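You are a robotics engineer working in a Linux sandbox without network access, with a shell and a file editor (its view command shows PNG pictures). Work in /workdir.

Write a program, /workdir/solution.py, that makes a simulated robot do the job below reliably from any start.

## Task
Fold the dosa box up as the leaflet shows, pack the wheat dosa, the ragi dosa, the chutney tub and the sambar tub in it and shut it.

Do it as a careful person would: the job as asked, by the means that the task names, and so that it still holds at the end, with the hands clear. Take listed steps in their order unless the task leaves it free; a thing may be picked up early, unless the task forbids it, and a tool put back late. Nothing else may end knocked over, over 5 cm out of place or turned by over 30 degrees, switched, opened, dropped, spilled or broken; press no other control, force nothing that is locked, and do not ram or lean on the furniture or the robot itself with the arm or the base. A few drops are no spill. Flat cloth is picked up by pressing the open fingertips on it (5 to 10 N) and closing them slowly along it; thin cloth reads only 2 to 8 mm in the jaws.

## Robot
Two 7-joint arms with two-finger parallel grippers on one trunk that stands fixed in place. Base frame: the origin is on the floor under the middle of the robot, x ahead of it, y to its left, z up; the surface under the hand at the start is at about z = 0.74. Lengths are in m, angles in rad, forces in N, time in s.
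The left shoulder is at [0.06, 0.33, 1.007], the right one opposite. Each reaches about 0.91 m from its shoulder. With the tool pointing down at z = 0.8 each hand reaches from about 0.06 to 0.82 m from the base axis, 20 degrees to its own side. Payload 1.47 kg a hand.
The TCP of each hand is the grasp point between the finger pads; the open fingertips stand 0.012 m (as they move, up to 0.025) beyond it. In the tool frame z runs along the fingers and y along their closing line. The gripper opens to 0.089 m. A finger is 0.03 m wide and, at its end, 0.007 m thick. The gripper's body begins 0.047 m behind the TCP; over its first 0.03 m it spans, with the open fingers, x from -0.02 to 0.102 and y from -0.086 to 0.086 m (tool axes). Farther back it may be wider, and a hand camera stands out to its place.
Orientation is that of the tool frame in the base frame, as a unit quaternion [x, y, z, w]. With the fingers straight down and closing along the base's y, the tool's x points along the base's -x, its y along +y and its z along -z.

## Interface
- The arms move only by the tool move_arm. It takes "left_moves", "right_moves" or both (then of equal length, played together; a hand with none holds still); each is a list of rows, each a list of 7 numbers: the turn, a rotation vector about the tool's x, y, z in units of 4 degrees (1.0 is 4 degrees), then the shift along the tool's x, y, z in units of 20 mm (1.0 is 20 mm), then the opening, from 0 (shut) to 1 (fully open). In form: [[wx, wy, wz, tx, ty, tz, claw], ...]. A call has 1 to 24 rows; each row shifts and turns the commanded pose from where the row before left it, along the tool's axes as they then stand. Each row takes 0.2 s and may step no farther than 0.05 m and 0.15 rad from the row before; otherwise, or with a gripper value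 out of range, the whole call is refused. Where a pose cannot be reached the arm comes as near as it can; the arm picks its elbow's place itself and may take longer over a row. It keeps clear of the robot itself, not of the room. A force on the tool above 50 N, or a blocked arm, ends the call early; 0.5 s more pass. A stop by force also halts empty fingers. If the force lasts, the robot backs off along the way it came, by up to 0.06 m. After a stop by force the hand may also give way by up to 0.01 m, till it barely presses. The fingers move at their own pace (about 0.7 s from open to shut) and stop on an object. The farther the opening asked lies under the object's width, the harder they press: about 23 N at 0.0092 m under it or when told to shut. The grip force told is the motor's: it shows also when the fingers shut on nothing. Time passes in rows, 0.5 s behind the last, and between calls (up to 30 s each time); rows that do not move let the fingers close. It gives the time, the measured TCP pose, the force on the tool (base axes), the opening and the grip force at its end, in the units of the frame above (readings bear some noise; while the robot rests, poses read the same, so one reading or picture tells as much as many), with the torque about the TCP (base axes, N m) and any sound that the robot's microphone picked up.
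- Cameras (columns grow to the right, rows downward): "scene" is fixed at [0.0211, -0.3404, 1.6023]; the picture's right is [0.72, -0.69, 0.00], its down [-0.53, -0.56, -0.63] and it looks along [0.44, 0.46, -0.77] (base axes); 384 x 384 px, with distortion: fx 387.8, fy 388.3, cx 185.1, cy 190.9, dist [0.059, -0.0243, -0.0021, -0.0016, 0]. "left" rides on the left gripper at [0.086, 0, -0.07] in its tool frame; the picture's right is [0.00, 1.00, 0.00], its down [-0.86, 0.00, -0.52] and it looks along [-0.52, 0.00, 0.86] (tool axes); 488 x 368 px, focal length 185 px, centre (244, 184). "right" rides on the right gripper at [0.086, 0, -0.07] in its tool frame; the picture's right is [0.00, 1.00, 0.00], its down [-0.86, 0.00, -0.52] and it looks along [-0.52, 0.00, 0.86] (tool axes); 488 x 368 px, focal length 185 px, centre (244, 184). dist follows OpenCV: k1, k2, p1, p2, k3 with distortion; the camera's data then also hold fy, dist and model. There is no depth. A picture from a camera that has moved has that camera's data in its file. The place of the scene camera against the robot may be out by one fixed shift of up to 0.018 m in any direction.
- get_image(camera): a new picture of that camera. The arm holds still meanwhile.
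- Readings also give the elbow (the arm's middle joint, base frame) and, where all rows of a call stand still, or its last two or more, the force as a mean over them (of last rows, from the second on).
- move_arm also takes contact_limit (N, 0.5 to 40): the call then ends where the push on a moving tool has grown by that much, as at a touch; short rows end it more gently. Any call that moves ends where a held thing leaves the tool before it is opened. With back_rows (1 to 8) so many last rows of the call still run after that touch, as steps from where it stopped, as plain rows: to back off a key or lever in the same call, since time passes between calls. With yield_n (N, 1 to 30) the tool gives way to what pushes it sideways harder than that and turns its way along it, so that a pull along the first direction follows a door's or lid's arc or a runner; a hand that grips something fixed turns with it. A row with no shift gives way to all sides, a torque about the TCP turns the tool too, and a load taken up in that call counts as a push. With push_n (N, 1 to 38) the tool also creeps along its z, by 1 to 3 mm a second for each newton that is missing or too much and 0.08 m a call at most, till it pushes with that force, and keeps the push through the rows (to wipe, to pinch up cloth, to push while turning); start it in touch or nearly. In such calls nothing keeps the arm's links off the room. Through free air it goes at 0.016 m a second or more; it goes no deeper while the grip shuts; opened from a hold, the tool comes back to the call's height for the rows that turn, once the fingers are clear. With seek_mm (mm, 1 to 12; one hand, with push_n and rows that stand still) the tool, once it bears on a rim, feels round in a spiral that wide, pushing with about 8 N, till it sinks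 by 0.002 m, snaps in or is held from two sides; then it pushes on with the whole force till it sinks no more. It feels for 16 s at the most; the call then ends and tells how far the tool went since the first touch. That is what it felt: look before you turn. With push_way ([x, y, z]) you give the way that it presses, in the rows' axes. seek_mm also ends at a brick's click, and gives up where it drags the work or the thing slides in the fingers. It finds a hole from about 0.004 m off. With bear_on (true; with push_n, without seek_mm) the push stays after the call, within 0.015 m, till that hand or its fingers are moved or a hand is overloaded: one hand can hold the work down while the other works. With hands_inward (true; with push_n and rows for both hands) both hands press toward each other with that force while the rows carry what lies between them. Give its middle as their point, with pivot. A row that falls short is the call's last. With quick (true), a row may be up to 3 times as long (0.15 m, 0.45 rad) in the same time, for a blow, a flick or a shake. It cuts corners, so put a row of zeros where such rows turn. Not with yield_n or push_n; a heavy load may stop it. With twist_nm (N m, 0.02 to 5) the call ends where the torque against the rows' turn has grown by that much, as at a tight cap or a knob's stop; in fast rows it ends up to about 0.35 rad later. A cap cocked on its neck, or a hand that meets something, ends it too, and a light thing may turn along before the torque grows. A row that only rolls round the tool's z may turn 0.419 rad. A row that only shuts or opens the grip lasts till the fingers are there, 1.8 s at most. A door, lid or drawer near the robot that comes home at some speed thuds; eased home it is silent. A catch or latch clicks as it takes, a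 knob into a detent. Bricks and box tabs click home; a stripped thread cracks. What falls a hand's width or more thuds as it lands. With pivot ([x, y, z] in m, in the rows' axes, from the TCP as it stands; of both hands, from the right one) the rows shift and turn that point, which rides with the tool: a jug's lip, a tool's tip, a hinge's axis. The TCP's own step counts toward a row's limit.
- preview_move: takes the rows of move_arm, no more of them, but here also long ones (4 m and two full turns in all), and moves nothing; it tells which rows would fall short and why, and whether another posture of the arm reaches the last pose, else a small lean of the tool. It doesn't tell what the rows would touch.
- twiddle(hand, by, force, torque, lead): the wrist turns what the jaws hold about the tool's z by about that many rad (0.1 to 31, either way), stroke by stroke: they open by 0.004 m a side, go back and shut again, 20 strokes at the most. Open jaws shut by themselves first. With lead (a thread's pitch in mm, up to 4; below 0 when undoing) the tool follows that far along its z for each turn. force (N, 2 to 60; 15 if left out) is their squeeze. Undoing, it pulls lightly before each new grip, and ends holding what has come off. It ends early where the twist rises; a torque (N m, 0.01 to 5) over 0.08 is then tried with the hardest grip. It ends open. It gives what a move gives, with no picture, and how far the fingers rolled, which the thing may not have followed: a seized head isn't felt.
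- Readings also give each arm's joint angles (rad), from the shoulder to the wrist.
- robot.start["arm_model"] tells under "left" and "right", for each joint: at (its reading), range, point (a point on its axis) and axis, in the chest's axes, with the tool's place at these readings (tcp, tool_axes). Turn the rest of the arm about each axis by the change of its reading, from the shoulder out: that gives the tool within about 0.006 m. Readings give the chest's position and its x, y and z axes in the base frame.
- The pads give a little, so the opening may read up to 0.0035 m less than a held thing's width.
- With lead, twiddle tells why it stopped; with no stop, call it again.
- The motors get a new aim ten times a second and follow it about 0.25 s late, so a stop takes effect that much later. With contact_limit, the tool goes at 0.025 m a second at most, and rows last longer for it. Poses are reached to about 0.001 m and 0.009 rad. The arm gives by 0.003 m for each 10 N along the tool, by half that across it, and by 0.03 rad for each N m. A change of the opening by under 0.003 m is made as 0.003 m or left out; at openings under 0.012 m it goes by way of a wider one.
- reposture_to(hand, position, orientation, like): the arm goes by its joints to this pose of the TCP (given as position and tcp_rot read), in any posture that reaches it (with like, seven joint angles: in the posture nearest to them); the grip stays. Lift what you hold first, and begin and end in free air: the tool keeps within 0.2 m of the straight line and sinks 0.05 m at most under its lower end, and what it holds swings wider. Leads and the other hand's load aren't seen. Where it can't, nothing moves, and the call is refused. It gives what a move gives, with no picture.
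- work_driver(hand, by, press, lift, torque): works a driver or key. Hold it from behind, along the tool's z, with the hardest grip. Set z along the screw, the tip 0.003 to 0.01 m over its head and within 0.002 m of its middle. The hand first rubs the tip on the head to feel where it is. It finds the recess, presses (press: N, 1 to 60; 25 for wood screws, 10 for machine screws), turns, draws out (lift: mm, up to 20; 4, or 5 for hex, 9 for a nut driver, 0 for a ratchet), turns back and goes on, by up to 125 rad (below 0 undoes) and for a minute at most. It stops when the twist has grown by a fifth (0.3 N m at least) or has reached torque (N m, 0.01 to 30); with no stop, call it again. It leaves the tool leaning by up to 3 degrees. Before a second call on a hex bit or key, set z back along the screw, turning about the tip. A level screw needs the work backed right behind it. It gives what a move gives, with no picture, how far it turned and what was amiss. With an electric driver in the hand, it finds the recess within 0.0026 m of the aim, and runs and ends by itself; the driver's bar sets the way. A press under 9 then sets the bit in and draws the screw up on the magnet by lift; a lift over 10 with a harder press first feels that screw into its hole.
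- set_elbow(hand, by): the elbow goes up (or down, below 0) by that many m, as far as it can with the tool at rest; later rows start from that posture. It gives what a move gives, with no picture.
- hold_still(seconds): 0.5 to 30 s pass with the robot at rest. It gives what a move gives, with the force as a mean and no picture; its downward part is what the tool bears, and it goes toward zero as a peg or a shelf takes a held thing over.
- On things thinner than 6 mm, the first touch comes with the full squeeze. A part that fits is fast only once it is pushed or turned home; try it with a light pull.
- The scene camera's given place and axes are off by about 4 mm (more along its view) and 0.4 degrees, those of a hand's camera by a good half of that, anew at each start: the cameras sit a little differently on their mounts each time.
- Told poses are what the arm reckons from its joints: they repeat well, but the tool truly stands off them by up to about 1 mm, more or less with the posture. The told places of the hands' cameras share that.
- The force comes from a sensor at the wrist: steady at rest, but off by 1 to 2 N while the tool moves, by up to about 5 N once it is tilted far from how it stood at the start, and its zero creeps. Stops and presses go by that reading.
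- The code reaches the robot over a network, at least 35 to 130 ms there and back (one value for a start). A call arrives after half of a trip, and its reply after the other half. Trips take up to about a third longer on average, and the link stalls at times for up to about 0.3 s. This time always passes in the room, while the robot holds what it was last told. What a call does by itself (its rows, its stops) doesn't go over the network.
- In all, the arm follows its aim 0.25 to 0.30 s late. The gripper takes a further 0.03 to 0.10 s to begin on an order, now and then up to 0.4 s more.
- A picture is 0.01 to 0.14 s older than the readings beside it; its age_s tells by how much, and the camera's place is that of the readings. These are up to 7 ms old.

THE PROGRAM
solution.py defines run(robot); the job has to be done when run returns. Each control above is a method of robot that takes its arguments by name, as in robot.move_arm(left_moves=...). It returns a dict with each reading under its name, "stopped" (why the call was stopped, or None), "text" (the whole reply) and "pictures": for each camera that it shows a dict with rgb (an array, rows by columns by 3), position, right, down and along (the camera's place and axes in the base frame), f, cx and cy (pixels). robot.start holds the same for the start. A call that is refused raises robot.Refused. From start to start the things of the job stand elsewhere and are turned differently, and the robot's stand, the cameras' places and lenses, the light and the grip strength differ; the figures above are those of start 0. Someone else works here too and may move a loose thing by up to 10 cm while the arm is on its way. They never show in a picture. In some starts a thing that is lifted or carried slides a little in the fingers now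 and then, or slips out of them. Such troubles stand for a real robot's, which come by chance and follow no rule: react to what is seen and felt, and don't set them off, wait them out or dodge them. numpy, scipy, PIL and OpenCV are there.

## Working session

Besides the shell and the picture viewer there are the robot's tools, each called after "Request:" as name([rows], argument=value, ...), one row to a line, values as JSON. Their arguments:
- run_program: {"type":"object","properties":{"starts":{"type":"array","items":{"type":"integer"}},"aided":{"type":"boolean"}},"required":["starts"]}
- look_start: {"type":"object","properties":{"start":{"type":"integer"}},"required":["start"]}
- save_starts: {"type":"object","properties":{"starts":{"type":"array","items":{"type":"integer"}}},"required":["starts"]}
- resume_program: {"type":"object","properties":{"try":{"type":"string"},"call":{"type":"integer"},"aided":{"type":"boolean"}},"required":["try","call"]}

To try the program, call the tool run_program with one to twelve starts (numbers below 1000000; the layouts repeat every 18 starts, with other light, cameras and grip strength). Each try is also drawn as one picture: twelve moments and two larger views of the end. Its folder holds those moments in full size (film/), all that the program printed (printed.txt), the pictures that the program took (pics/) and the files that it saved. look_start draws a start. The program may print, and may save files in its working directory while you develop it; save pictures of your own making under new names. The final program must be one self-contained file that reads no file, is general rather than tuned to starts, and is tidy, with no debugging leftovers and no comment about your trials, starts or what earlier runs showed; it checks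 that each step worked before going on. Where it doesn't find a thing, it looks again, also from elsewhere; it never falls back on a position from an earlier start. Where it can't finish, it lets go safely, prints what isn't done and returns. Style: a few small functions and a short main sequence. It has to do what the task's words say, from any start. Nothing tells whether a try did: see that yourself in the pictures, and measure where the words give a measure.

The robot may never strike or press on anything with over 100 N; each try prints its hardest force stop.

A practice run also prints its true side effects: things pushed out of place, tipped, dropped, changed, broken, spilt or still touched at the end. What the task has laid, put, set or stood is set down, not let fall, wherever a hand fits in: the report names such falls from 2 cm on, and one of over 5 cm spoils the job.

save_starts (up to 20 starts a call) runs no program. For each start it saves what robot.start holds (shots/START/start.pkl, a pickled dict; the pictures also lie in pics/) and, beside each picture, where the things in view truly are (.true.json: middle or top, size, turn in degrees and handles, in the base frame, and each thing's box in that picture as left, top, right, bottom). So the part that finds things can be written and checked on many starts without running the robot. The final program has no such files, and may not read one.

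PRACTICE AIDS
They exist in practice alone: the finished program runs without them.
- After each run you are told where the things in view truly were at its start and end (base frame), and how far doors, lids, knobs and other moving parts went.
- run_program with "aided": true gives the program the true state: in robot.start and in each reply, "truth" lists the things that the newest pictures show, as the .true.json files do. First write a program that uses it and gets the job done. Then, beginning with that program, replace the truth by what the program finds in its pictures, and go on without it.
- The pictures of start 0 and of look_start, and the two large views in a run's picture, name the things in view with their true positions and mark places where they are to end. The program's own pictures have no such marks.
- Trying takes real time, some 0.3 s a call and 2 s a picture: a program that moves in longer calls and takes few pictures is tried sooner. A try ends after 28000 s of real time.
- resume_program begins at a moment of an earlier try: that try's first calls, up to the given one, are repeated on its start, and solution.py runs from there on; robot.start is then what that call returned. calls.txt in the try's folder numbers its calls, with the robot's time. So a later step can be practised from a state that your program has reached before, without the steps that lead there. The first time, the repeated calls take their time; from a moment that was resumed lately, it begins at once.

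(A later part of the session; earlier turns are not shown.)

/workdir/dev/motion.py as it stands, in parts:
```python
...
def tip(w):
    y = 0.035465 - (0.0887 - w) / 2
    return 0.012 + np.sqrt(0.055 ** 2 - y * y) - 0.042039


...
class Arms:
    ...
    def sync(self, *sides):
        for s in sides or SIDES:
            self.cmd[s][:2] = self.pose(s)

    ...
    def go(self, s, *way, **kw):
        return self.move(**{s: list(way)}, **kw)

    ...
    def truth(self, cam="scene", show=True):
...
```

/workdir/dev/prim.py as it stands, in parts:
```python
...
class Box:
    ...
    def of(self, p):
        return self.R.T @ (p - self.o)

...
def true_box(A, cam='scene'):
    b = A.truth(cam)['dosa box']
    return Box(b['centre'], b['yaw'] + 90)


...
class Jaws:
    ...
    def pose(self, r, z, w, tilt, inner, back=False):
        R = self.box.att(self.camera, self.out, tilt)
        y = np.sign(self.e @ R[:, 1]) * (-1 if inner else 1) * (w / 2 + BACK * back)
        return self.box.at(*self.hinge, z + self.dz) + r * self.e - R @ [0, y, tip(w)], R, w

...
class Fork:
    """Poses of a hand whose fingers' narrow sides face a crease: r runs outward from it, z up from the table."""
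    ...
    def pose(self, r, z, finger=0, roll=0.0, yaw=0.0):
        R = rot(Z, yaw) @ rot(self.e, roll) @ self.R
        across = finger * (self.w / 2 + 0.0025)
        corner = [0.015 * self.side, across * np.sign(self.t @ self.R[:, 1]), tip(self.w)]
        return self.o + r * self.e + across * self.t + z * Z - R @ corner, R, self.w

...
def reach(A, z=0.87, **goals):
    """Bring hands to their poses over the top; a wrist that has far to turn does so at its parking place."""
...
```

View /tmp/m.png

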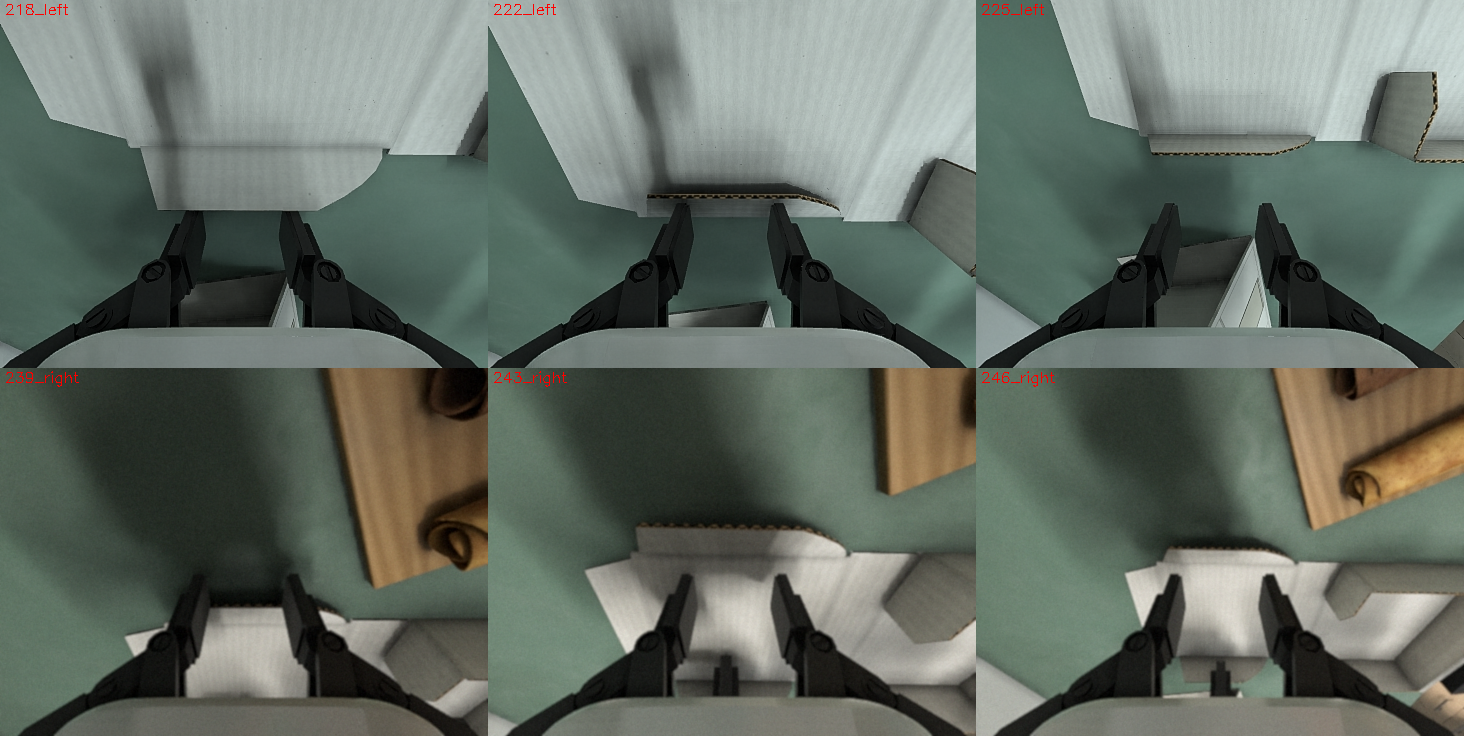

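```bash
cd /workdir
grep -n "" runs/028_start0/calls.txt | sed -n '186,196p'
cat > dev/t17.py <<'E'

def run(robot):
    A = Arms(robot)
    box = true_box(A, 'right')
    s, h = 'right', 'left'
    k, L, force = 1, 0.0395, 8
    F = Fork(box, (0.2275, -0.0965), -90, False, 0.05)
    p0 = A.pose(h)[0]
    for N in (10, 20, 33):
        A.go(h, (), (), (), push_n=N, bear_on=True, push_way=list(A.cmd[h][1].T @ -Z)); print(N, A.force(h), (A.pose(h)[0] - p0) * 1000)
    for _ in range(3):
        f = A.force(h) + 4 * F.e; f[2] = 0
        A.go(h, (A.cmd[h][0] + f * 0.0004,), (), (), push_n=33, bear_on=True, push_way=list(A.cmd[h][1].T @ -Z)); print('shift', np.round(f * .4, 1), A.force(h), (A.pose(h)[0] - p0) * 1000)
    A.truth(s)
    rise = 0.01
    roll, yaw = k * np.degrees(rise / (F.w + 0.005)), k * np.degrees(0.0035 / (F.w + 0.005))
    push = dict(push_n=force, push_way=[F.side, 0, 0])
    def rep(tag):
        p, R = A.pose(s)
        c = [box.of(p + R @ [0.015 * F.side, f * 0.0275 * np.sign(F.t @ F.R[:, 1]), tip(F.w)]) * 1000 for f in (k, -k)]
        print(tag, 'A', np.round(c[0][1:], 1), 'B', np.round(c[1][1:], 1), np.round(box.R.T @ A.force(s), 1), np.round(box.R.T @ A.force(h), 1)); A.truth(s)
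    A.go(s, F.pose(L + 0.009, -0.004, k, 0, yaw), step=0.001, contact_limit=3)
    F.o = F.o + Z * (A.pose(s)[0] - F.pose(L + 0.009, 0, k, 0, yaw)[0])[2]
    A.sync(s)
    A.go(s, F.pose(L + 0.009, 0.0002, k, 0, yaw), F.pose(L + 0.002, 0.0002, k, 0, yaw)); rep('near')
    for _ in range(2):
        A.go(s, *[()] * 3, **push); rep('edge')
    r = lambda z: 0.002 + np.sqrt(L * L - z * z)
    for t in (0.15, 0.3, 0.5, 0.75, 1):
        A.go(s, F.pose(r(rise * t), 0.0002 + 1.06 * rise * t, k, roll * t, yaw), **push); rep('rolled')
E
cat dev/motion.py dev/prim.py dev/t17.py > solution.py
```

```text
186:186 282.1 s get_image
187:187 283.9 s move_arm
188:188 285.9 s move_arm
189:189 288.3 s move_arm
190:190 291.2 s move_arm
191:191 292.2 s move_arm
192:192 294.9 s move_arm
193:193 295.9 s move_arm
194:194 297.1 s move_arm
195:195 298.9 s move_arm
196:196 300.5 s move_arm
```

```bash
cd /workdir; ls; ls dev; wc -l dev/*.py
```

```text
dev
pics
runs
shots
solution.py
start0
geo.py
model.py
mont.py
motion.py
prim.py
t1.py
t10.py
t11.py
t12.py
t13.py
t14.py
t15.py
t16.py
t17.py
t2.py
t3.py
t4.py
t5.py
t6.py
t7.py
t8.py
t9.py
   27 dev/geo.py
   44 dev/model.py
   10 dev/mont.py
  136 dev/motion.py
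  305 dev/prim.py
   22 dev/t1.py
   27 dev/t10.py
   10 dev/t11.py
   19 dev/t12.py
   30 dev/t13.py
   15 dev/t14.py
   13 dev/t15.py
   18 dev/t16.py
   30 dev/t17.py
   24 dev/t2.py
   42 dev/t3.py
   34 dev/t4.py
   48 dev/t5.py
   22 dev/t6.py
   28 dev/t7.py
   18 dev/t8.py
   17 dev/t9.py
  939 total
```

```bash
cd /workdir; cat dev/motion.py dev/prim.py
```

```text
import re
import time
import numpy as np
import cv2
from scipy.spatial.transform import Rotation as Rot

SIDES = ("left", "right")
np.set_printoptions(suppress=True)
FULL = 0.089
TABLE = 0.74


def unit(v):
    v = np.asarray(v, float)
    return v / np.linalg.norm(v)


def rot(axis, deg):
    return Rot.from_rotvec(unit(axis) * np.radians(deg)).as_matrix()


X, Y, Z = np.eye(3)
DOWN = np.diag([-1.0, 1.0, -1.0])


def tip(w):
    y = 0.035465 - (0.0887 - w) / 2
    return 0.012 + np.sqrt(0.055 ** 2 - y * y) - 0.042039


STD = ("time", "left_", "right_", "chest", "stops so far", "taken", "left joints allow", "right joints allow")


class Arms:
    def __init__(self, robot):
        self.robot = robot
        self.last = robot.start
        self.cmd = {}
        self.n = 0
        for s in SIDES:
            self.cmd[s] = [*self.pose(s), self.last[s + "_grip_width"]]

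    def pose(self, s):
        return (np.array(self.last[s + "_position"], float),
                Rot.from_quat(self.last[s + "_tcp_rot"]).as_matrix())

    def force(self, s):
        return np.array(self.last[s + "_ft_force"])

    def sync(self, *sides):
        for s in sides or SIDES:
            self.cmd[s][:2] = self.pose(s)

    def call(self, name, **kw):
        self.last = {**self.last, **getattr(self.robot, name)(**kw)}
        self.n += 1
        odd = [l for l in self.last["text"].split("\n") if not l.startswith(STD) and "as much as was asked" not in l]
        if odd and name != "get_image":
            print("   #%d" % self.n, " | ".join(odd)[:400])
        return self.last

    def move(self, left=None, right=None, step=0.04, turn=0.14, carrying=False, **kw):
        paths = {s: p for s, p in zip(SIDES, (left, right)) if p}
        cur = {s: list(self.cmd[s]) for s in paths}
        dense = {s: [] for s in paths}
        for k in range(max(len(p) for p in paths.values())):
            goal = {}
            n = 1
            for s, p in paths.items():
                w = p[min(k, len(p) - 1)]
                goal[s] = [cur[s][i] if i >= len(w) or w[i] is None else w[i] for i in range(3)]
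                goal[s][0] = np.array(goal[s][0], float)
                ang = Rot.from_matrix(cur[s][1].T @ goal[s][1]).magnitude()
                n = max(n, int(np.ceil(max(np.linalg.norm(goal[s][0] - cur[s][0]) / step, ang / turn) - 1e-6)))
            for s in paths:
                rv = Rot.from_matrix(cur[s][1].T @ goal[s][1]).as_rotvec()
                for i in range(1, n + 1):
                    t = i / n
                    dense[s].append([cur[s][0] + t * (goal[s][0] - cur[s][0]),
                                     cur[s][1] @ Rot.from_rotvec(rv * t).as_matrix(),
                                     cur[s][2] + t * (goal[s][2] - cur[s][2])])
                cur[s] = goal[s]
        total = len(next(iter(dense.values())))
        a = 0
        while a < total:
            args = {}
            for s in paths:
                p, r, _ = self.cmd[s]
                rows = []
                for q, t, g in dense[s][a:a + 24]:
                    rows.append([*map(float, np.degrees(Rot.from_matrix(r.T @ t).as_rotvec()) / 4),
                                 *map(float, r.T @ (q - p) / 0.02), float(np.clip(g / FULL, 0, 1))])
                    p, r = q, t
                args[s + "_moves"] = rows
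                self.cmd[s] = [p, r, g]
            self.call("move_arm", **args, **kw)
            why = self.last["stopped"] or ("short" if "short" in self.last["text"] else None)
            if not why:
                a += 24
                continue
            self.sync(*paths)
            if carrying or "left the tool" not in why:
                return why
            a += max(int(re.search(r"row (\d+)", why).group(1)) - 1, 0)
            rest = {s: [tuple(x) for x in dense[s][a:]] for s in paths}
            return self.move(**rest, step=step * 1.01, turn=turn * 1.01, **kw)
        return None

    def go(self, s, *way, **kw):
        return self.move(**{s: list(way)}, **kw)

    def look(self, cam):
        return self.call("get_image", camera=cam)["pictures"][cam]

    def rep(self, s, tag=""):
        p, r = self.pose(s)
        print("#%d" % self.n, tag, s[0], "p", np.round(p, 4), "err", np.round((p - self.cmd[s][0]) * 1000, 1),
              np.round(np.degrees(Rot.from_matrix(self.cmd[s][1].T @ r).as_rotvec()), 1), "F", self.force(s),
              "w", self.last[s + "_grip_width"], self.last[s + "_gripper_force"])

    def truth(self, cam="scene", show=True):
        if cam:
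            self.look(cam)
        t = self.last["truth"]
        t = t["things"] if isinstance(t, dict) else t
        T = {x["name"].replace("dosa box ", ""): x for x in t}
        if show:
            b = T.get("dosa box")
            print("   truth", (b["centre"], b["yaw"], b["tilt"]) if b else None,
                  " ".join("%s=%.0f" % ("".join(w[0] for w in k.split()), v["now"]) for k, v in sorted(T.items()) if "now" in v and abs(v["now"]) > 1))
        return T


def lowest(R, w):
    pts = [(x, s * (w / 2 + t), tip(w)) for x in (-0.015, 0.015) for s in (-1, 1) for t in (0, 0.005)]
    return min((R @ p)[2] for p in pts)


SHOULDER = {"left": np.array([0.06, 0.33, 1.007]), "right": np.array([0.06, -0.33, 1.007])}
OTHER = {"left": "right", "right": "left"}
SIGN = {"left": 1, "right": -1}


def heading(deg):
    return np.array([np.cos(np.radians(deg)), np.sin(np.radians(deg)), 0.0])


def attitude(camera, lean_to=0.0, lean=0.0):
    """Fingers down, camera side toward heading `camera`, wrist leaning toward heading `lean_to`."""
    return rot(heading(lean_to + 90), lean) @ rot(Z, camera + 180) @ DOWN


def split(R):
    """Heading of the camera side and the lean (rotation vector) of an attitude."""
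    axis = np.cross(Z, -R[:, 2])
    lean = axis / max(np.linalg.norm(axis), 1e-9) * np.arccos(np.clip(-R[2, 2], -1, 1))
    x = Rot.from_rotvec(-lean).apply(R[:, 0])
    return np.degrees(np.arctan2(x[1], x[0])), lean


def swing(A, s, p, R):
    """Waypoints from the commanded pose to (p, R) that turn the wrist the way its range allows."""
    p0, R0, _ = A.cmd[s]
    (h0, l0), (h1, l1) = split(R0), split(R)
    back = lambda q: np.degrees(np.arctan2(*(SHOULDER[s] - q)[1::-1]))
    j7 = np.degrees(A.last[s + "_joint angles"][6]) * SIGN[s] + 180
    rel0 = j7 + (h0 - back(p0) - j7 + 180) % 360 - 180
    rel1 = (h1 - back(p)) % 360
    total = rel1 - rel0 + (back(p) - back(p0) + 180) % 360 - 180
    return [(p0 + t * (p - p0), Rot.from_rotvec(l0 + t * (l1 - l0)).as_matrix() @ attitude(h0 + t * total))
            for t in (1 / 3, 2 / 3, 1)]


class Box:
    def __init__(self, centre, yaw):
        self.o = np.array([centre[0], centre[1], TABLE + 0.0003])
        self.yaw = yaw
        self.R = rot(Z, yaw)

    def at(self, u, v, z):
        return self.o + self.R @ [u, v, z]

    def of(self, p):
        return self.R.T @ (p - self.o)

    def att(self, camera, lean_to=0.0, lean=0.0):
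        return self.R @ attitude(camera, lean_to, lean)


def true_box(A, cam='scene'):
    b = A.truth(cam)['dosa box']
    return Box(b['centre'], b['yaw'] + 90)


def travel(A, z=0.86, **goals):
    ways = {}
    for s, (p, R, w) in goals.items():
        p0 = A.cmd[s][0]
        ways[s] = [(np.r_[p0[:2], max(p0[2], z)],)]
    A.move(**ways)
    for s, (p, R, w) in goals.items():
        ways[s] = [(*x, w) for x in swing(A, s, np.r_[p[:2], max(p[2], z)], R)] + [(p, R, w)]
    r = A.move(**ways)
    A.sync(*goals)
    return r


def hold_pose(box, u, v, camera, lean_to, lean, w=0.05):
    R = box.att(camera, lean_to, lean)
    p = box.at(u, v, 0) - R @ [0, 0, tip(w)]
    p[2] = box.o[2] + 0.003 - lowest(R, w) + 0.002
    return p, R, w


def bear(A, s, force=30):
    """Press the card onto the table and keep pressing."""
    p, R, _ = A.cmd[s]
    flat = np.array([1, 1, 0])
    way = unit(-Z + 0.12 * unit((SHOULDER[s] - p) * flat) - 0.3 * R[:, 2] * flat)
    A.go(s, (), (), push_n=force, bear_on=True, push_way=list(R.T @ way))
    print('   bear', s, A.force(s))


def unbear(A, s, dz=0.06):
    A.sync(s)
    p = A.cmd[s][0] + dz * Z
    A.go(s, (p,))
    A.sync(s)


FORK = 0.03


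FLIP = [False]


def fork(box, hinge, out, r, z, lean=0.0, w=FORK):
    """Pose with the fingers' narrow side facing a crease, its lower edge r outside of it and z over the table."""
    R = box.att(out + 180 * FLIP[0], out, lean)
    return box.at(*hinge, z) + box.R @ heading(out) * r - R @ [0.015 if FLIP[0] else -0.015, 0, tip(w)], R, w


def frep(A, s, box, tag):
    p, R = A.pose(s)
    w = A.last[s + '_grip_width']
    print('#%d' % A.n, tag, s[0], np.round(box.of(p + R @ [0, 0, tip(w)]) * 1000, 1), np.round(box.R.T @ A.force(s), 1), 'w %.1f' % (w * 1000),
          'other', np.round(box.R.T @ A.force(OTHER[s]), 1), (A.last['stopped'] or '')[:90])


def seat(A, s, box, hinge, out, r):
    """Touch the table r outside of a crease; gives the height error of the fingertip."""
    A.sync(s)
    A.go(s, fork(box, hinge, out, r, -0.004), step=0.001, contact_limit=3)
    dz = (A.pose(s)[0] - fork(box, hinge, out, r, 0)[0])[2]
    A.sync(s); print('dz %.1f' % (dz * 1000))
    return dz


def ride(A, s, box, hinge, out, length, force, angles):
    """Press on a panel's edge and carry it up along its arc; gives how far outside of its place the edge was felt."""
    e = box.R @ heading(out)
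    for _ in range(4):
        A.go(s, *[()] * 4, push_n=force, push_way=[1 if FLIP[0] else -1, 0, 0]); frep(A, s, box, 'edge')
        if A.force(s) @ e > 0.8 * force:
            break
    felt = (A.pose(s)[0] - fork(box, hinge, out, length, 0)[0]) @ e
    p0 = A.cmd[s][0]
    radial = lambda a: e * np.cos(np.radians(a)) + Z * np.sin(np.radians(a))
    for a, b in zip(angles, angles[1:]):
        way = [(p0 + length * (radial(t) - radial(angles[0])),) for t in a + (b - a) * np.linspace(0, 1, 3 + int(np.radians(b - a) * length / 0.004))[1:] ** 1.3]
        A.go(s, *way, push_n=force, push_way=[1 if FLIP[0] else -1, 0, 0]); frep(A, s, box, 'arc %d' % b)
        assert A.force(s) @ e > 1.5
    A.sync(s)
    return felt


def lift(A, s, box, hinge, out, length, force):
    """Raise a flat panel by its edge to some 50 degrees; gives the crease's place as felt."""
    dz = seat(A, s, box, hinge, out, length + 0.009)
    F = lambda r, z: fork(box, hinge, out, length + r, z + dz)
    A.go(s, F(0.009, 0.0002), F(0.002, 0.0002))
    hinge = hinge + ride(A, s, box, hinge, out, length, force, (0, 28)) * heading(out)[:2]
    A.go(s, F(0.011, length * 0.45), step=0.015); A.sync(s); frep(A, s, box, 'off')
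    A.go(s, F(0.009, length * 0.2), F(0.009, 0.001), F(0.003, 0.001), step=0.015); frep(A, s, box, 'low')
    return hinge + ride(A, s, box, hinge, out, length, force * 0.85, (6, 25, 35, 45, 52)) * heading(out)[:2]


def arc(box, hinge, out, radius, deg):
    """Fork pose that holds a panel at this angle."""
    a = np.radians(deg)
    return fork(box, hinge, out, radius * np.cos(a) + 0.0015 * np.sin(a), 0.0015 + radius * np.sin(a) - 0.0015 * np.cos(a))


def fold_side(A, box, s):
    g, h = SIGN[s], OTHER[s]
    hinge, out, L = np.array([0, g * 0.1015]), g * 90, 0.0485
    travel(A, 0.87, **{h: hold_pose(box, 0, -g * 0.04, -out, -out, 10), s: fork(box, hinge, out, L + 0.009, 0.005)})
    bear(A, h)
    hinge = lift(A, s, box, hinge, out, L, 13)
    way = [fork(box, hinge, out, 0.022, 0.036)] + [arc(box, hinge, out, 0.039, a) for a in (90, 115, 135, 151)]
    A.go(s, *way, step=0.006)
    A.call('hold_still', seconds=6); frep(A, s, box, 'held'); A.truth(s)
    A.go(s, *way[::-1], fork(box, hinge, out, 0.025, 0.08), step=0.02)
    A.sync(s)


def fold_ears(A, box, s):
    g = SIGN[s]
    for end in (-1, 1):
        R = box.att(g * 90, 90 - 90 * end, 6)
        def F(deg, z=0.010):
            c, n = np.cos(np.radians(deg)), np.sin(np.radians(deg))
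            u = 0.0833 + 0.036 * c + 0.0015 * n + 0.0065 * np.tanh(n / 0.25)
            v = 0.1022 - 0.036 * n + 0.0015 * c + 0.015 * np.tanh(c / 0.25)
            return box.at(end * u, g * v, z) - R[:, 2] * tip(0), R, 0
        travel(A, 0.85, **{s: F(-40)})
        A.go(s, *[F(a) for a in (-15, 10, 35, 60, 75, 90, 105, 120, 133, 145)], step=0.01)
        A.call('hold_still', seconds=4); frep(A, s, box, 'ear'); A.truth(s)
        A.go(s, F(120), F(105), F(90), F(75), F(65), F(60, 0.07), step=0.02)
    F = lambda r, z: fork(box, (0, g * 0.1015), g * 90, r, z, w=0)
    A.go(s, F(0.025, 0.07), F(0.025, 0.035), F(0.012, 0.035))
    A.go(s, F(0.0, 0.035), step=0.003, contact_limit=3); frep(A, s, box, 'side')
    A.go(s, F(0.02, 0.035), F(0.02, 0.08)); A.truth(s)


BACK = 0.0055


class Jaws:
    """Poses of a hand whose jaws close across a crease: r runs outward from the crease, z up from the table."""

    def __init__(self, box, hinge, out, camera):
        self.box, self.hinge, self.out, self.camera = box, np.array(hinge, float), out, camera
        self.e = box.R @ heading(out)
        self.dz = 0.0

    def pose(self, r, z, w, tilt, inner, back=False):
        R = self.box.att(self.camera, self.out, tilt)
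        y = np.sign(self.e @ R[:, 1]) * (-1 if inner else 1) * (w / 2 + BACK * back)
        return self.box.at(*self.hinge, z + self.dz) + r * self.e - R @ [0, y, tip(w)], R, w

    def on(self, pivot, radius, deg, w, tilt, inner):
        """A fingertip on the outer face of a panel that stands at this angle about the pivot (r, z)."""
        a = np.radians(deg)
        r, z = pivot + radius * np.array([np.cos(a), np.sin(a)]) + 0.0015 * np.array([np.sin(a), -np.cos(a)])
        return self.pose(r, z, w, tilt, inner, back=(deg < 180 - tilt) == inner)


def jrep(A, s, J, tag):
    p, R = A.pose(s)
    w = A.last[s + '_grip_width']
    pts = sorted(([(q - J.box.at(*J.hinge, 0)) @ J.e, q[2] - J.box.o[2]] for q in (p + R @ [0, k * w / 2, tip(w)] for k in (-1, 1))), reverse=True)
    f = A.force(s)
    print('#%d' % A.n, tag, 'out', np.round(np.array(pts[0]) * 1000, 1), 'in', np.round(np.array(pts[1]) * 1000, 1), 'F r,z %.1f %.1f' % (f @ J.e, f[2]),
          'grip', A.last[s + '_gripper_force'], 'other', np.round(J.box.R.T @ A.force(OTHER[s]), 1))


def slide(A, s, box, goal, g, u=0.0):
    """Pinch the side wall g and slide the box to the goal."""
    P = lambda b, z, w: (b.at(u, g * 0.1015, z) + tip(0) * Z, b.att(g * 90 - 90), w)
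    travel(A, 0.87, **{s: P(box, 0.02, 0.035)})
    A.go(s, (None, None, 0.0015)); A.rep(s, 'pinch')
    A.go(s, P(goal, 0.02, 0.0015), (), step=0.015); A.rep(s, 'moved')
    A.go(s, (None, None, 0.03))
    A.go(s, P(goal, 0.09, 0.03))


class Fork:
    """Poses of a hand whose fingers' narrow sides face a crease: r runs outward from it, z up from the table."""

    def __init__(self, box, hinge, out, inward, w):
        self.box, self.w, self.side = box, w, 1 if inward else -1
        self.o, self.e = box.at(*hinge, 0), box.R @ heading(out)
        self.t = np.cross(Z, self.e)
        self.R = box.att(out + 180 * inward)

    def pose(self, r, z, finger=0, roll=0.0, yaw=0.0):
        R = rot(Z, yaw) @ rot(self.e, roll) @ self.R
        across = finger * (self.w / 2 + 0.0025)
        corner = [0.015 * self.side, across * np.sign(self.t @ self.R[:, 1]), tip(self.w)]
        return self.o + r * self.e + across * self.t + z * Z - R @ corner, R, self.w

    def arc(self, radius, deg):
        a = np.radians(deg)
        return self.pose(radius * np.cos(a) + 0.0015 * np.sin(a), 0.0015 + radius * np.sin(a) - 0.0015 * np.cos(a))


def walk(A, s, F, L, force, k, rise=0.010, debug=None):
    """Raise a flat panel by its edge to some 50 degrees."""
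    roll, yaw = k * np.degrees(rise / (F.w + 0.005)), k * np.degrees(0.0035 / (F.w + 0.005))
    push = dict(push_n=force, push_way=[F.side, 0, 0])
    def rep(tag):
        frep(A, s, F.box, tag)
        if debug: A.truth(debug)
    A.go(s, F.pose(L + 0.009, -0.004, k, 0, yaw), step=0.001, contact_limit=3)
    F.o = F.o + Z * (A.pose(s)[0] - F.pose(L + 0.009, 0, k, 0, yaw)[0])[2]
    A.sync(s)
    A.go(s, F.pose(L + 0.009, 0.0002, k, 0, yaw), F.pose(L + 0.002, 0.0002, k, 0, yaw))
    for _ in range(5):
        A.go(s, *[()] * 3, **push); rep('edge')
        if A.force(s) @ F.e > 0.75 * force:
            break
    felt = (A.pose(s)[0] - F.pose(L, 0, k, 0, yaw)[0]) @ F.e
    r = lambda z: 0.002 + np.sqrt(L * L - z * z)
    A.go(s, *[F.pose(r(rise * t), 0.0002 + 1.06 * rise * t, k, roll * t, yaw) for t in (0.05, 0.15, 0.3, 0.5, 0.75, 1)], **push); rep('rolled')
    A.go(s, *[F.pose(r(rise), 0.0002 + 1.06 * rise, k, roll, yaw * t) for t in (0.5, 0)],
         *[F.pose(r(rise), 0.0008, -k, roll, -yaw * t) for t in (0.3, 0.6, 1)], **push); rep('passed')
    zs = np.linspace(rise, L * np.sin(np.radians(48)), 8 + int(L / 0.015))[1:]
    A.go(s, *[F.pose(r(z), z - rise + 0.0008, -k, roll * max(0, 1 - (i + 1) / 3), -yaw * np.clip(2 - (i + 1) / 3, 0, 1)) for i, z in enumerate(zs)], **push); rep('ridden')
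    A.sync(s)
    F.o = F.o + felt * F.e


PARK = {"left": np.array([0.38, 0.36, 0.90]), "right": np.array([0.42, -0.22, 0.90])}


def reach(A, z=0.87, **goals):
    """Bring hands to their poses over the top; a wrist that has far to turn does so at its parking place."""
    A.move(**{s: [(np.r_[A.cmd[s][0][:2], max(A.cmd[s][0][2], z)],)] for s in goals})
    far = {s: g for s, g in goals.items() if Rot.from_matrix(A.cmd[s][1].T @ g[1]).magnitude() > 0.8}
    if far:
        A.move(**{s: swing(A, s, PARK[s], attitude(split(A.cmd[s][1])[0]))[-1:] for s in far}, step=0.049)
        A.move(**{s: [(PARK[s], R, g[2]) for _, R in swing(A, s, PARK[s], attitude(split(g[1])[0]))] for s, g in far.items()}, turn=0.4)
    why = A.move(**{s: [(np.r_[p[:2], max(p[2], z)], R, w), (p, R, w)] for s, (p, R, w) in goals.items()}, step=0.045)
    A.sync(*goals)
    assert not why, why


def crease(A, s, h, box, hold, hinge, out, L, inward, force, peak, k=1):
    F = Fork(box, hinge, out, inward, 0.05)
    reach(A, **{h: hold, s: F.pose(L + 0.009, 0.005, k, 0, 3.6 * k)})
    print(A.last[s + '_joint angles'], A.last[h + '_joint angles'])
    bear(A, h)
    walk(A, s, F, L, force, k); A.truth(s)
    way = [F.arc(L - 0.009, a) for a in np.linspace(65, peak, 6)]
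    A.go(s, *way, step=0.006)
    A.call('hold_still', seconds=6); frep(A, s, box, 'held'); A.truth(s)
    A.go(s, *way[::-1], F.pose(0.025, 0.08), step=0.02)
    A.sync(s)
    unbear(A, h)
    A.truth(s)
```

```bash
cd /workdir; cat dev/t13.py dev/t14.py dev/t15.py dev/t16.py dev/t17.py
```

```text
def run(robot):
    A = Arms(robot)
    box = true_box(A, 'left')
    fold_ears(A, box, 'left')
    unbear(A, 'right')
    box = true_box(A, 'right')
    travel(A, 0.87, left=hold_pose(box, 0, 0.035, 90, 90, 10, 0), right=fork(box, (-0.1, -0.1), -90, 0.03, 0.09))
    bear(A, 'left', 25)
    fold_ears(A, box, 'right')
    unbear(A, 'left', 0.1)
    box = true_box(A, 'left')
    A.go('right', (box.at(0, -0.14, 0.14),))
    slide(A, 'left', box, Box(box.at(0.05, -0.02, 0), box.yaw), 1)
    box = true_box(A, 'left')
    s, h = 'left', 'right'
    FLIP[0] = True
    hinge, out, L = np.array([-0.0865, 0.015]), 180, 0.1015
    print(travel(A, 0.87, **{h: hold_pose(box, 0.04, -0.045, -90, -90, 10, 0.0), s: fork(box, hinge, out, L + 0.009, 0.005)}))
    bear(A, h)
    hinge = lift(A, s, box, hinge, out, L, 11)
    A.go(s, *[arc(box, hinge, out, 0.092, a) for a in (65, 78, 90)], step=0.01)
    A.call('hold_still', seconds=3); frep(A, s, box, 'up'); A.truth(h)
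    A.go(s, arc(box, hinge, out, 0.092, 70), fork(box, hinge, out, 0.085, 0.08), step=0.02)
    box = true_box(A, 'left')
    J = Jaws(box, (-0.0865, 0.03), 180, 90)
    P = lambda r, z, w=0, t=0: J.pose(r / 1000, z / 1000, w / 1000, t, True)
    print(travel(A, 0.87, **{s: P(92, 58)})); A.truth(h)
    for pts in (((68, 63), (41, 80), (8, 87)), ((-12, 82),), ((-24, 69),), ((-30, 56),)):
        A.go(s, *[P(*q) for q in pts], (), step=0.008); jrep(A, s, J, 'over'); A.truth(s)

def run(robot):
    A = Arms(robot)
    s, h = 'left', 'right'
    box = true_box(A, 'left')
    J = Jaws(box, (-0.0865, 0.0), 180, 90)
    P = lambda r, z, w=0, t=0: J.pose(r / 1000, z / 1000, w / 1000, t, True)
    for pts in (((92, 62), (66, 70), (40, 86), (8, 93)), ((-10, 92), (-23, 85)), ((-25, 72),), ((-26, 62),), ((-27, 52),)):
        A.go(s, *[P(*q) for q in pts], (), step=0.008); jrep(A, s, J, 'over'); A.truth(s)
    A.go(s, P(-26, 52, 42), (), step=0.003); jrep(A, s, J, 'open'); A.truth(s)
    for q in ((-27, 44, 38), (-26, 36, 33), (-22, 29, 26), (-16, 24, 19), (-11, 20, 12)):
        A.go(s, P(*q), (), (), step=0.003); jrep(A, s, J, 'down'); A.truth(s)
    A.go(s, (P(-8.5, 18, 10)[0], None, 0.004), (), ()); jrep(A, s, J, 'squeeze'); A.truth(s)
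    A.go(s, (None, None, 0.04), (), (), ())
    A.go(s, (A.cmd[s][0] + 0.1 * Z,)); A.truth(s)

def run(robot):
    A = Arms(robot)
    s, h = 'left', 'right'
    box = true_box(A, 'left')
    J = Jaws(box, (-0.0865, 0.0), 180, 90)
    P = lambda r, z, w=0, t=0: J.pose(r / 1000, z / 1000, w / 1000, t, True)
    for q in ((-27, 25, 29), (-27, 17, 29), (-27, 10, 29), (-24, 10, 25.5), (-21, 10, 22.5)):
        A.go(s, P(*q), (), (), step=0.003); jrep(A, s, J, 'down'); A.truth(s)
    for r, z in ((-17, 11), (-13, 13), (-10, 15), (-8.5, 17)):
        A.go(s, (P(r, z, 1.5 - r)[0], None, 0.0), (), ()); jrep(A, s, J, 'squeeze'); A.truth(s)
    A.go(s, (None, None, 0.04), (), (), ())
    A.go(s, (A.cmd[s][0] + 0.1 * Z,)); A.truth(s)

def run(robot):
    A = Arms(robot)
    s, h = 'left', 'right'
    box = true_box(A, 'left')
    J = Jaws(box, (-0.0865, 0.0), 180, 90)
    A.go(s, J.pose(-0.0035, 0.07, 0, 0, True), J.pose(-0.0035, 0.056, 0, 0, True))
    A.go(s, (), (), (), (), push_n=25); print(A.last['text']); A.truth(s)
    unbear(A, s); unbear(A, h); A.truth(s)
    A.go(h, (PARK[h],))
    box = true_box(A, 'left')
    slide(A, s, box, Box((0.385, 0.17), -10), 1)
    box = true_box(A, 'left')
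    crease(A, 'left', 'right', box, hold_pose(box, 0.2275, -0.06, -90, -100, 20, 0), (0.2275, 0.0965), 90, 0.0395, True, 10, 145)
    box = true_box(A, 'left')
    crease(A, 'right', 'left', box, hold_pose(box, 0.2275, 0.04, 90, 90, 10, 0), (0.2275, -0.0965), -90, 0.0395, False, 10, 145)
    box = true_box(A, 'left')
    crease(A, 'left', 'right', box, hold_pose(box, 0.19, -0.03, -120, -120, 20, 0), (0.297, 0.02), 0, 0.04, False, 11, 173)

def run(robot):
    A = Arms(robot)
    box = true_box(A, 'right')
    s, h = 'right', 'left'
    k, L, force = 1, 0.0395, 8
    F = Fork(box, (0.2275, -0.0965), -90, False, 0.05)
    p0 = A.pose(h)[0]
    for N in (10, 20, 33):
        A.go(h, (), (), (), push_n=N, bear_on=True, push_way=list(A.cmd[h][1].T @ -Z)); print(N, A.force(h), (A.pose(h)[0] - p0) * 1000)
    for _ in range(3):
        f = A.force(h) + 4 * F.e; f[2] = 0
        A.go(h, (A.cmd[h][0] + f * 0.0004,), (), (), push_n=33, bear_on=True, push_way=list(A.cmd[h][1].T @ -Z)); print('shift', np.round(f * .4, 1), A.force(h), (A.pose(h)[0] - p0) * 1000)
    A.truth(s)
    rise = 0.01
    roll, yaw = k * np.degrees(rise / (F.w + 0.005)), k * np.degrees(0.0035 / (F.w + 0.005))
    push = dict(push_n=force, push_way=[F.side, 0, 0])
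    def rep(tag):
        p, R = A.pose(s)
        c = [box.of(p + R @ [0.015 * F.side, f * 0.0275 * np.sign(F.t @ F.R[:, 1]), tip(F.w)]) * 1000 for f in (k, -k)]
        print(tag, 'A', np.round(c[0][1:], 1), 'B', np.round(c[1][1:], 1), np.round(box.R.T @ A.force(s), 1), np.round(box.R.T @ A.force(h), 1)); A.truth(s)
    A.go(s, F.pose(L + 0.009, -0.004, k, 0, yaw), step=0.001, contact_limit=3)
    F.o = F.o + Z * (A.pose(s)[0] - F.pose(L + 0.009, 0, k, 0, yaw)[0])[2]
    A.sync(s)
    A.go(s, F.pose(L + 0.009, 0.0002, k, 0, yaw), F.pose(L + 0.002, 0.0002, k, 0, yaw)); rep('near')
    for _ in range(2):
        A.go(s, *[()] * 3, **push); rep('edge')
    r = lambda z: 0.002 + np.sqrt(L * L - z * z)
    for t in (0.15, 0.3, 0.5, 0.75, 1):
        A.go(s, F.pose(r(rise * t), 0.0002 + 1.06 * rise * t, k, roll * t, yaw), **push); rep('rolled')
```

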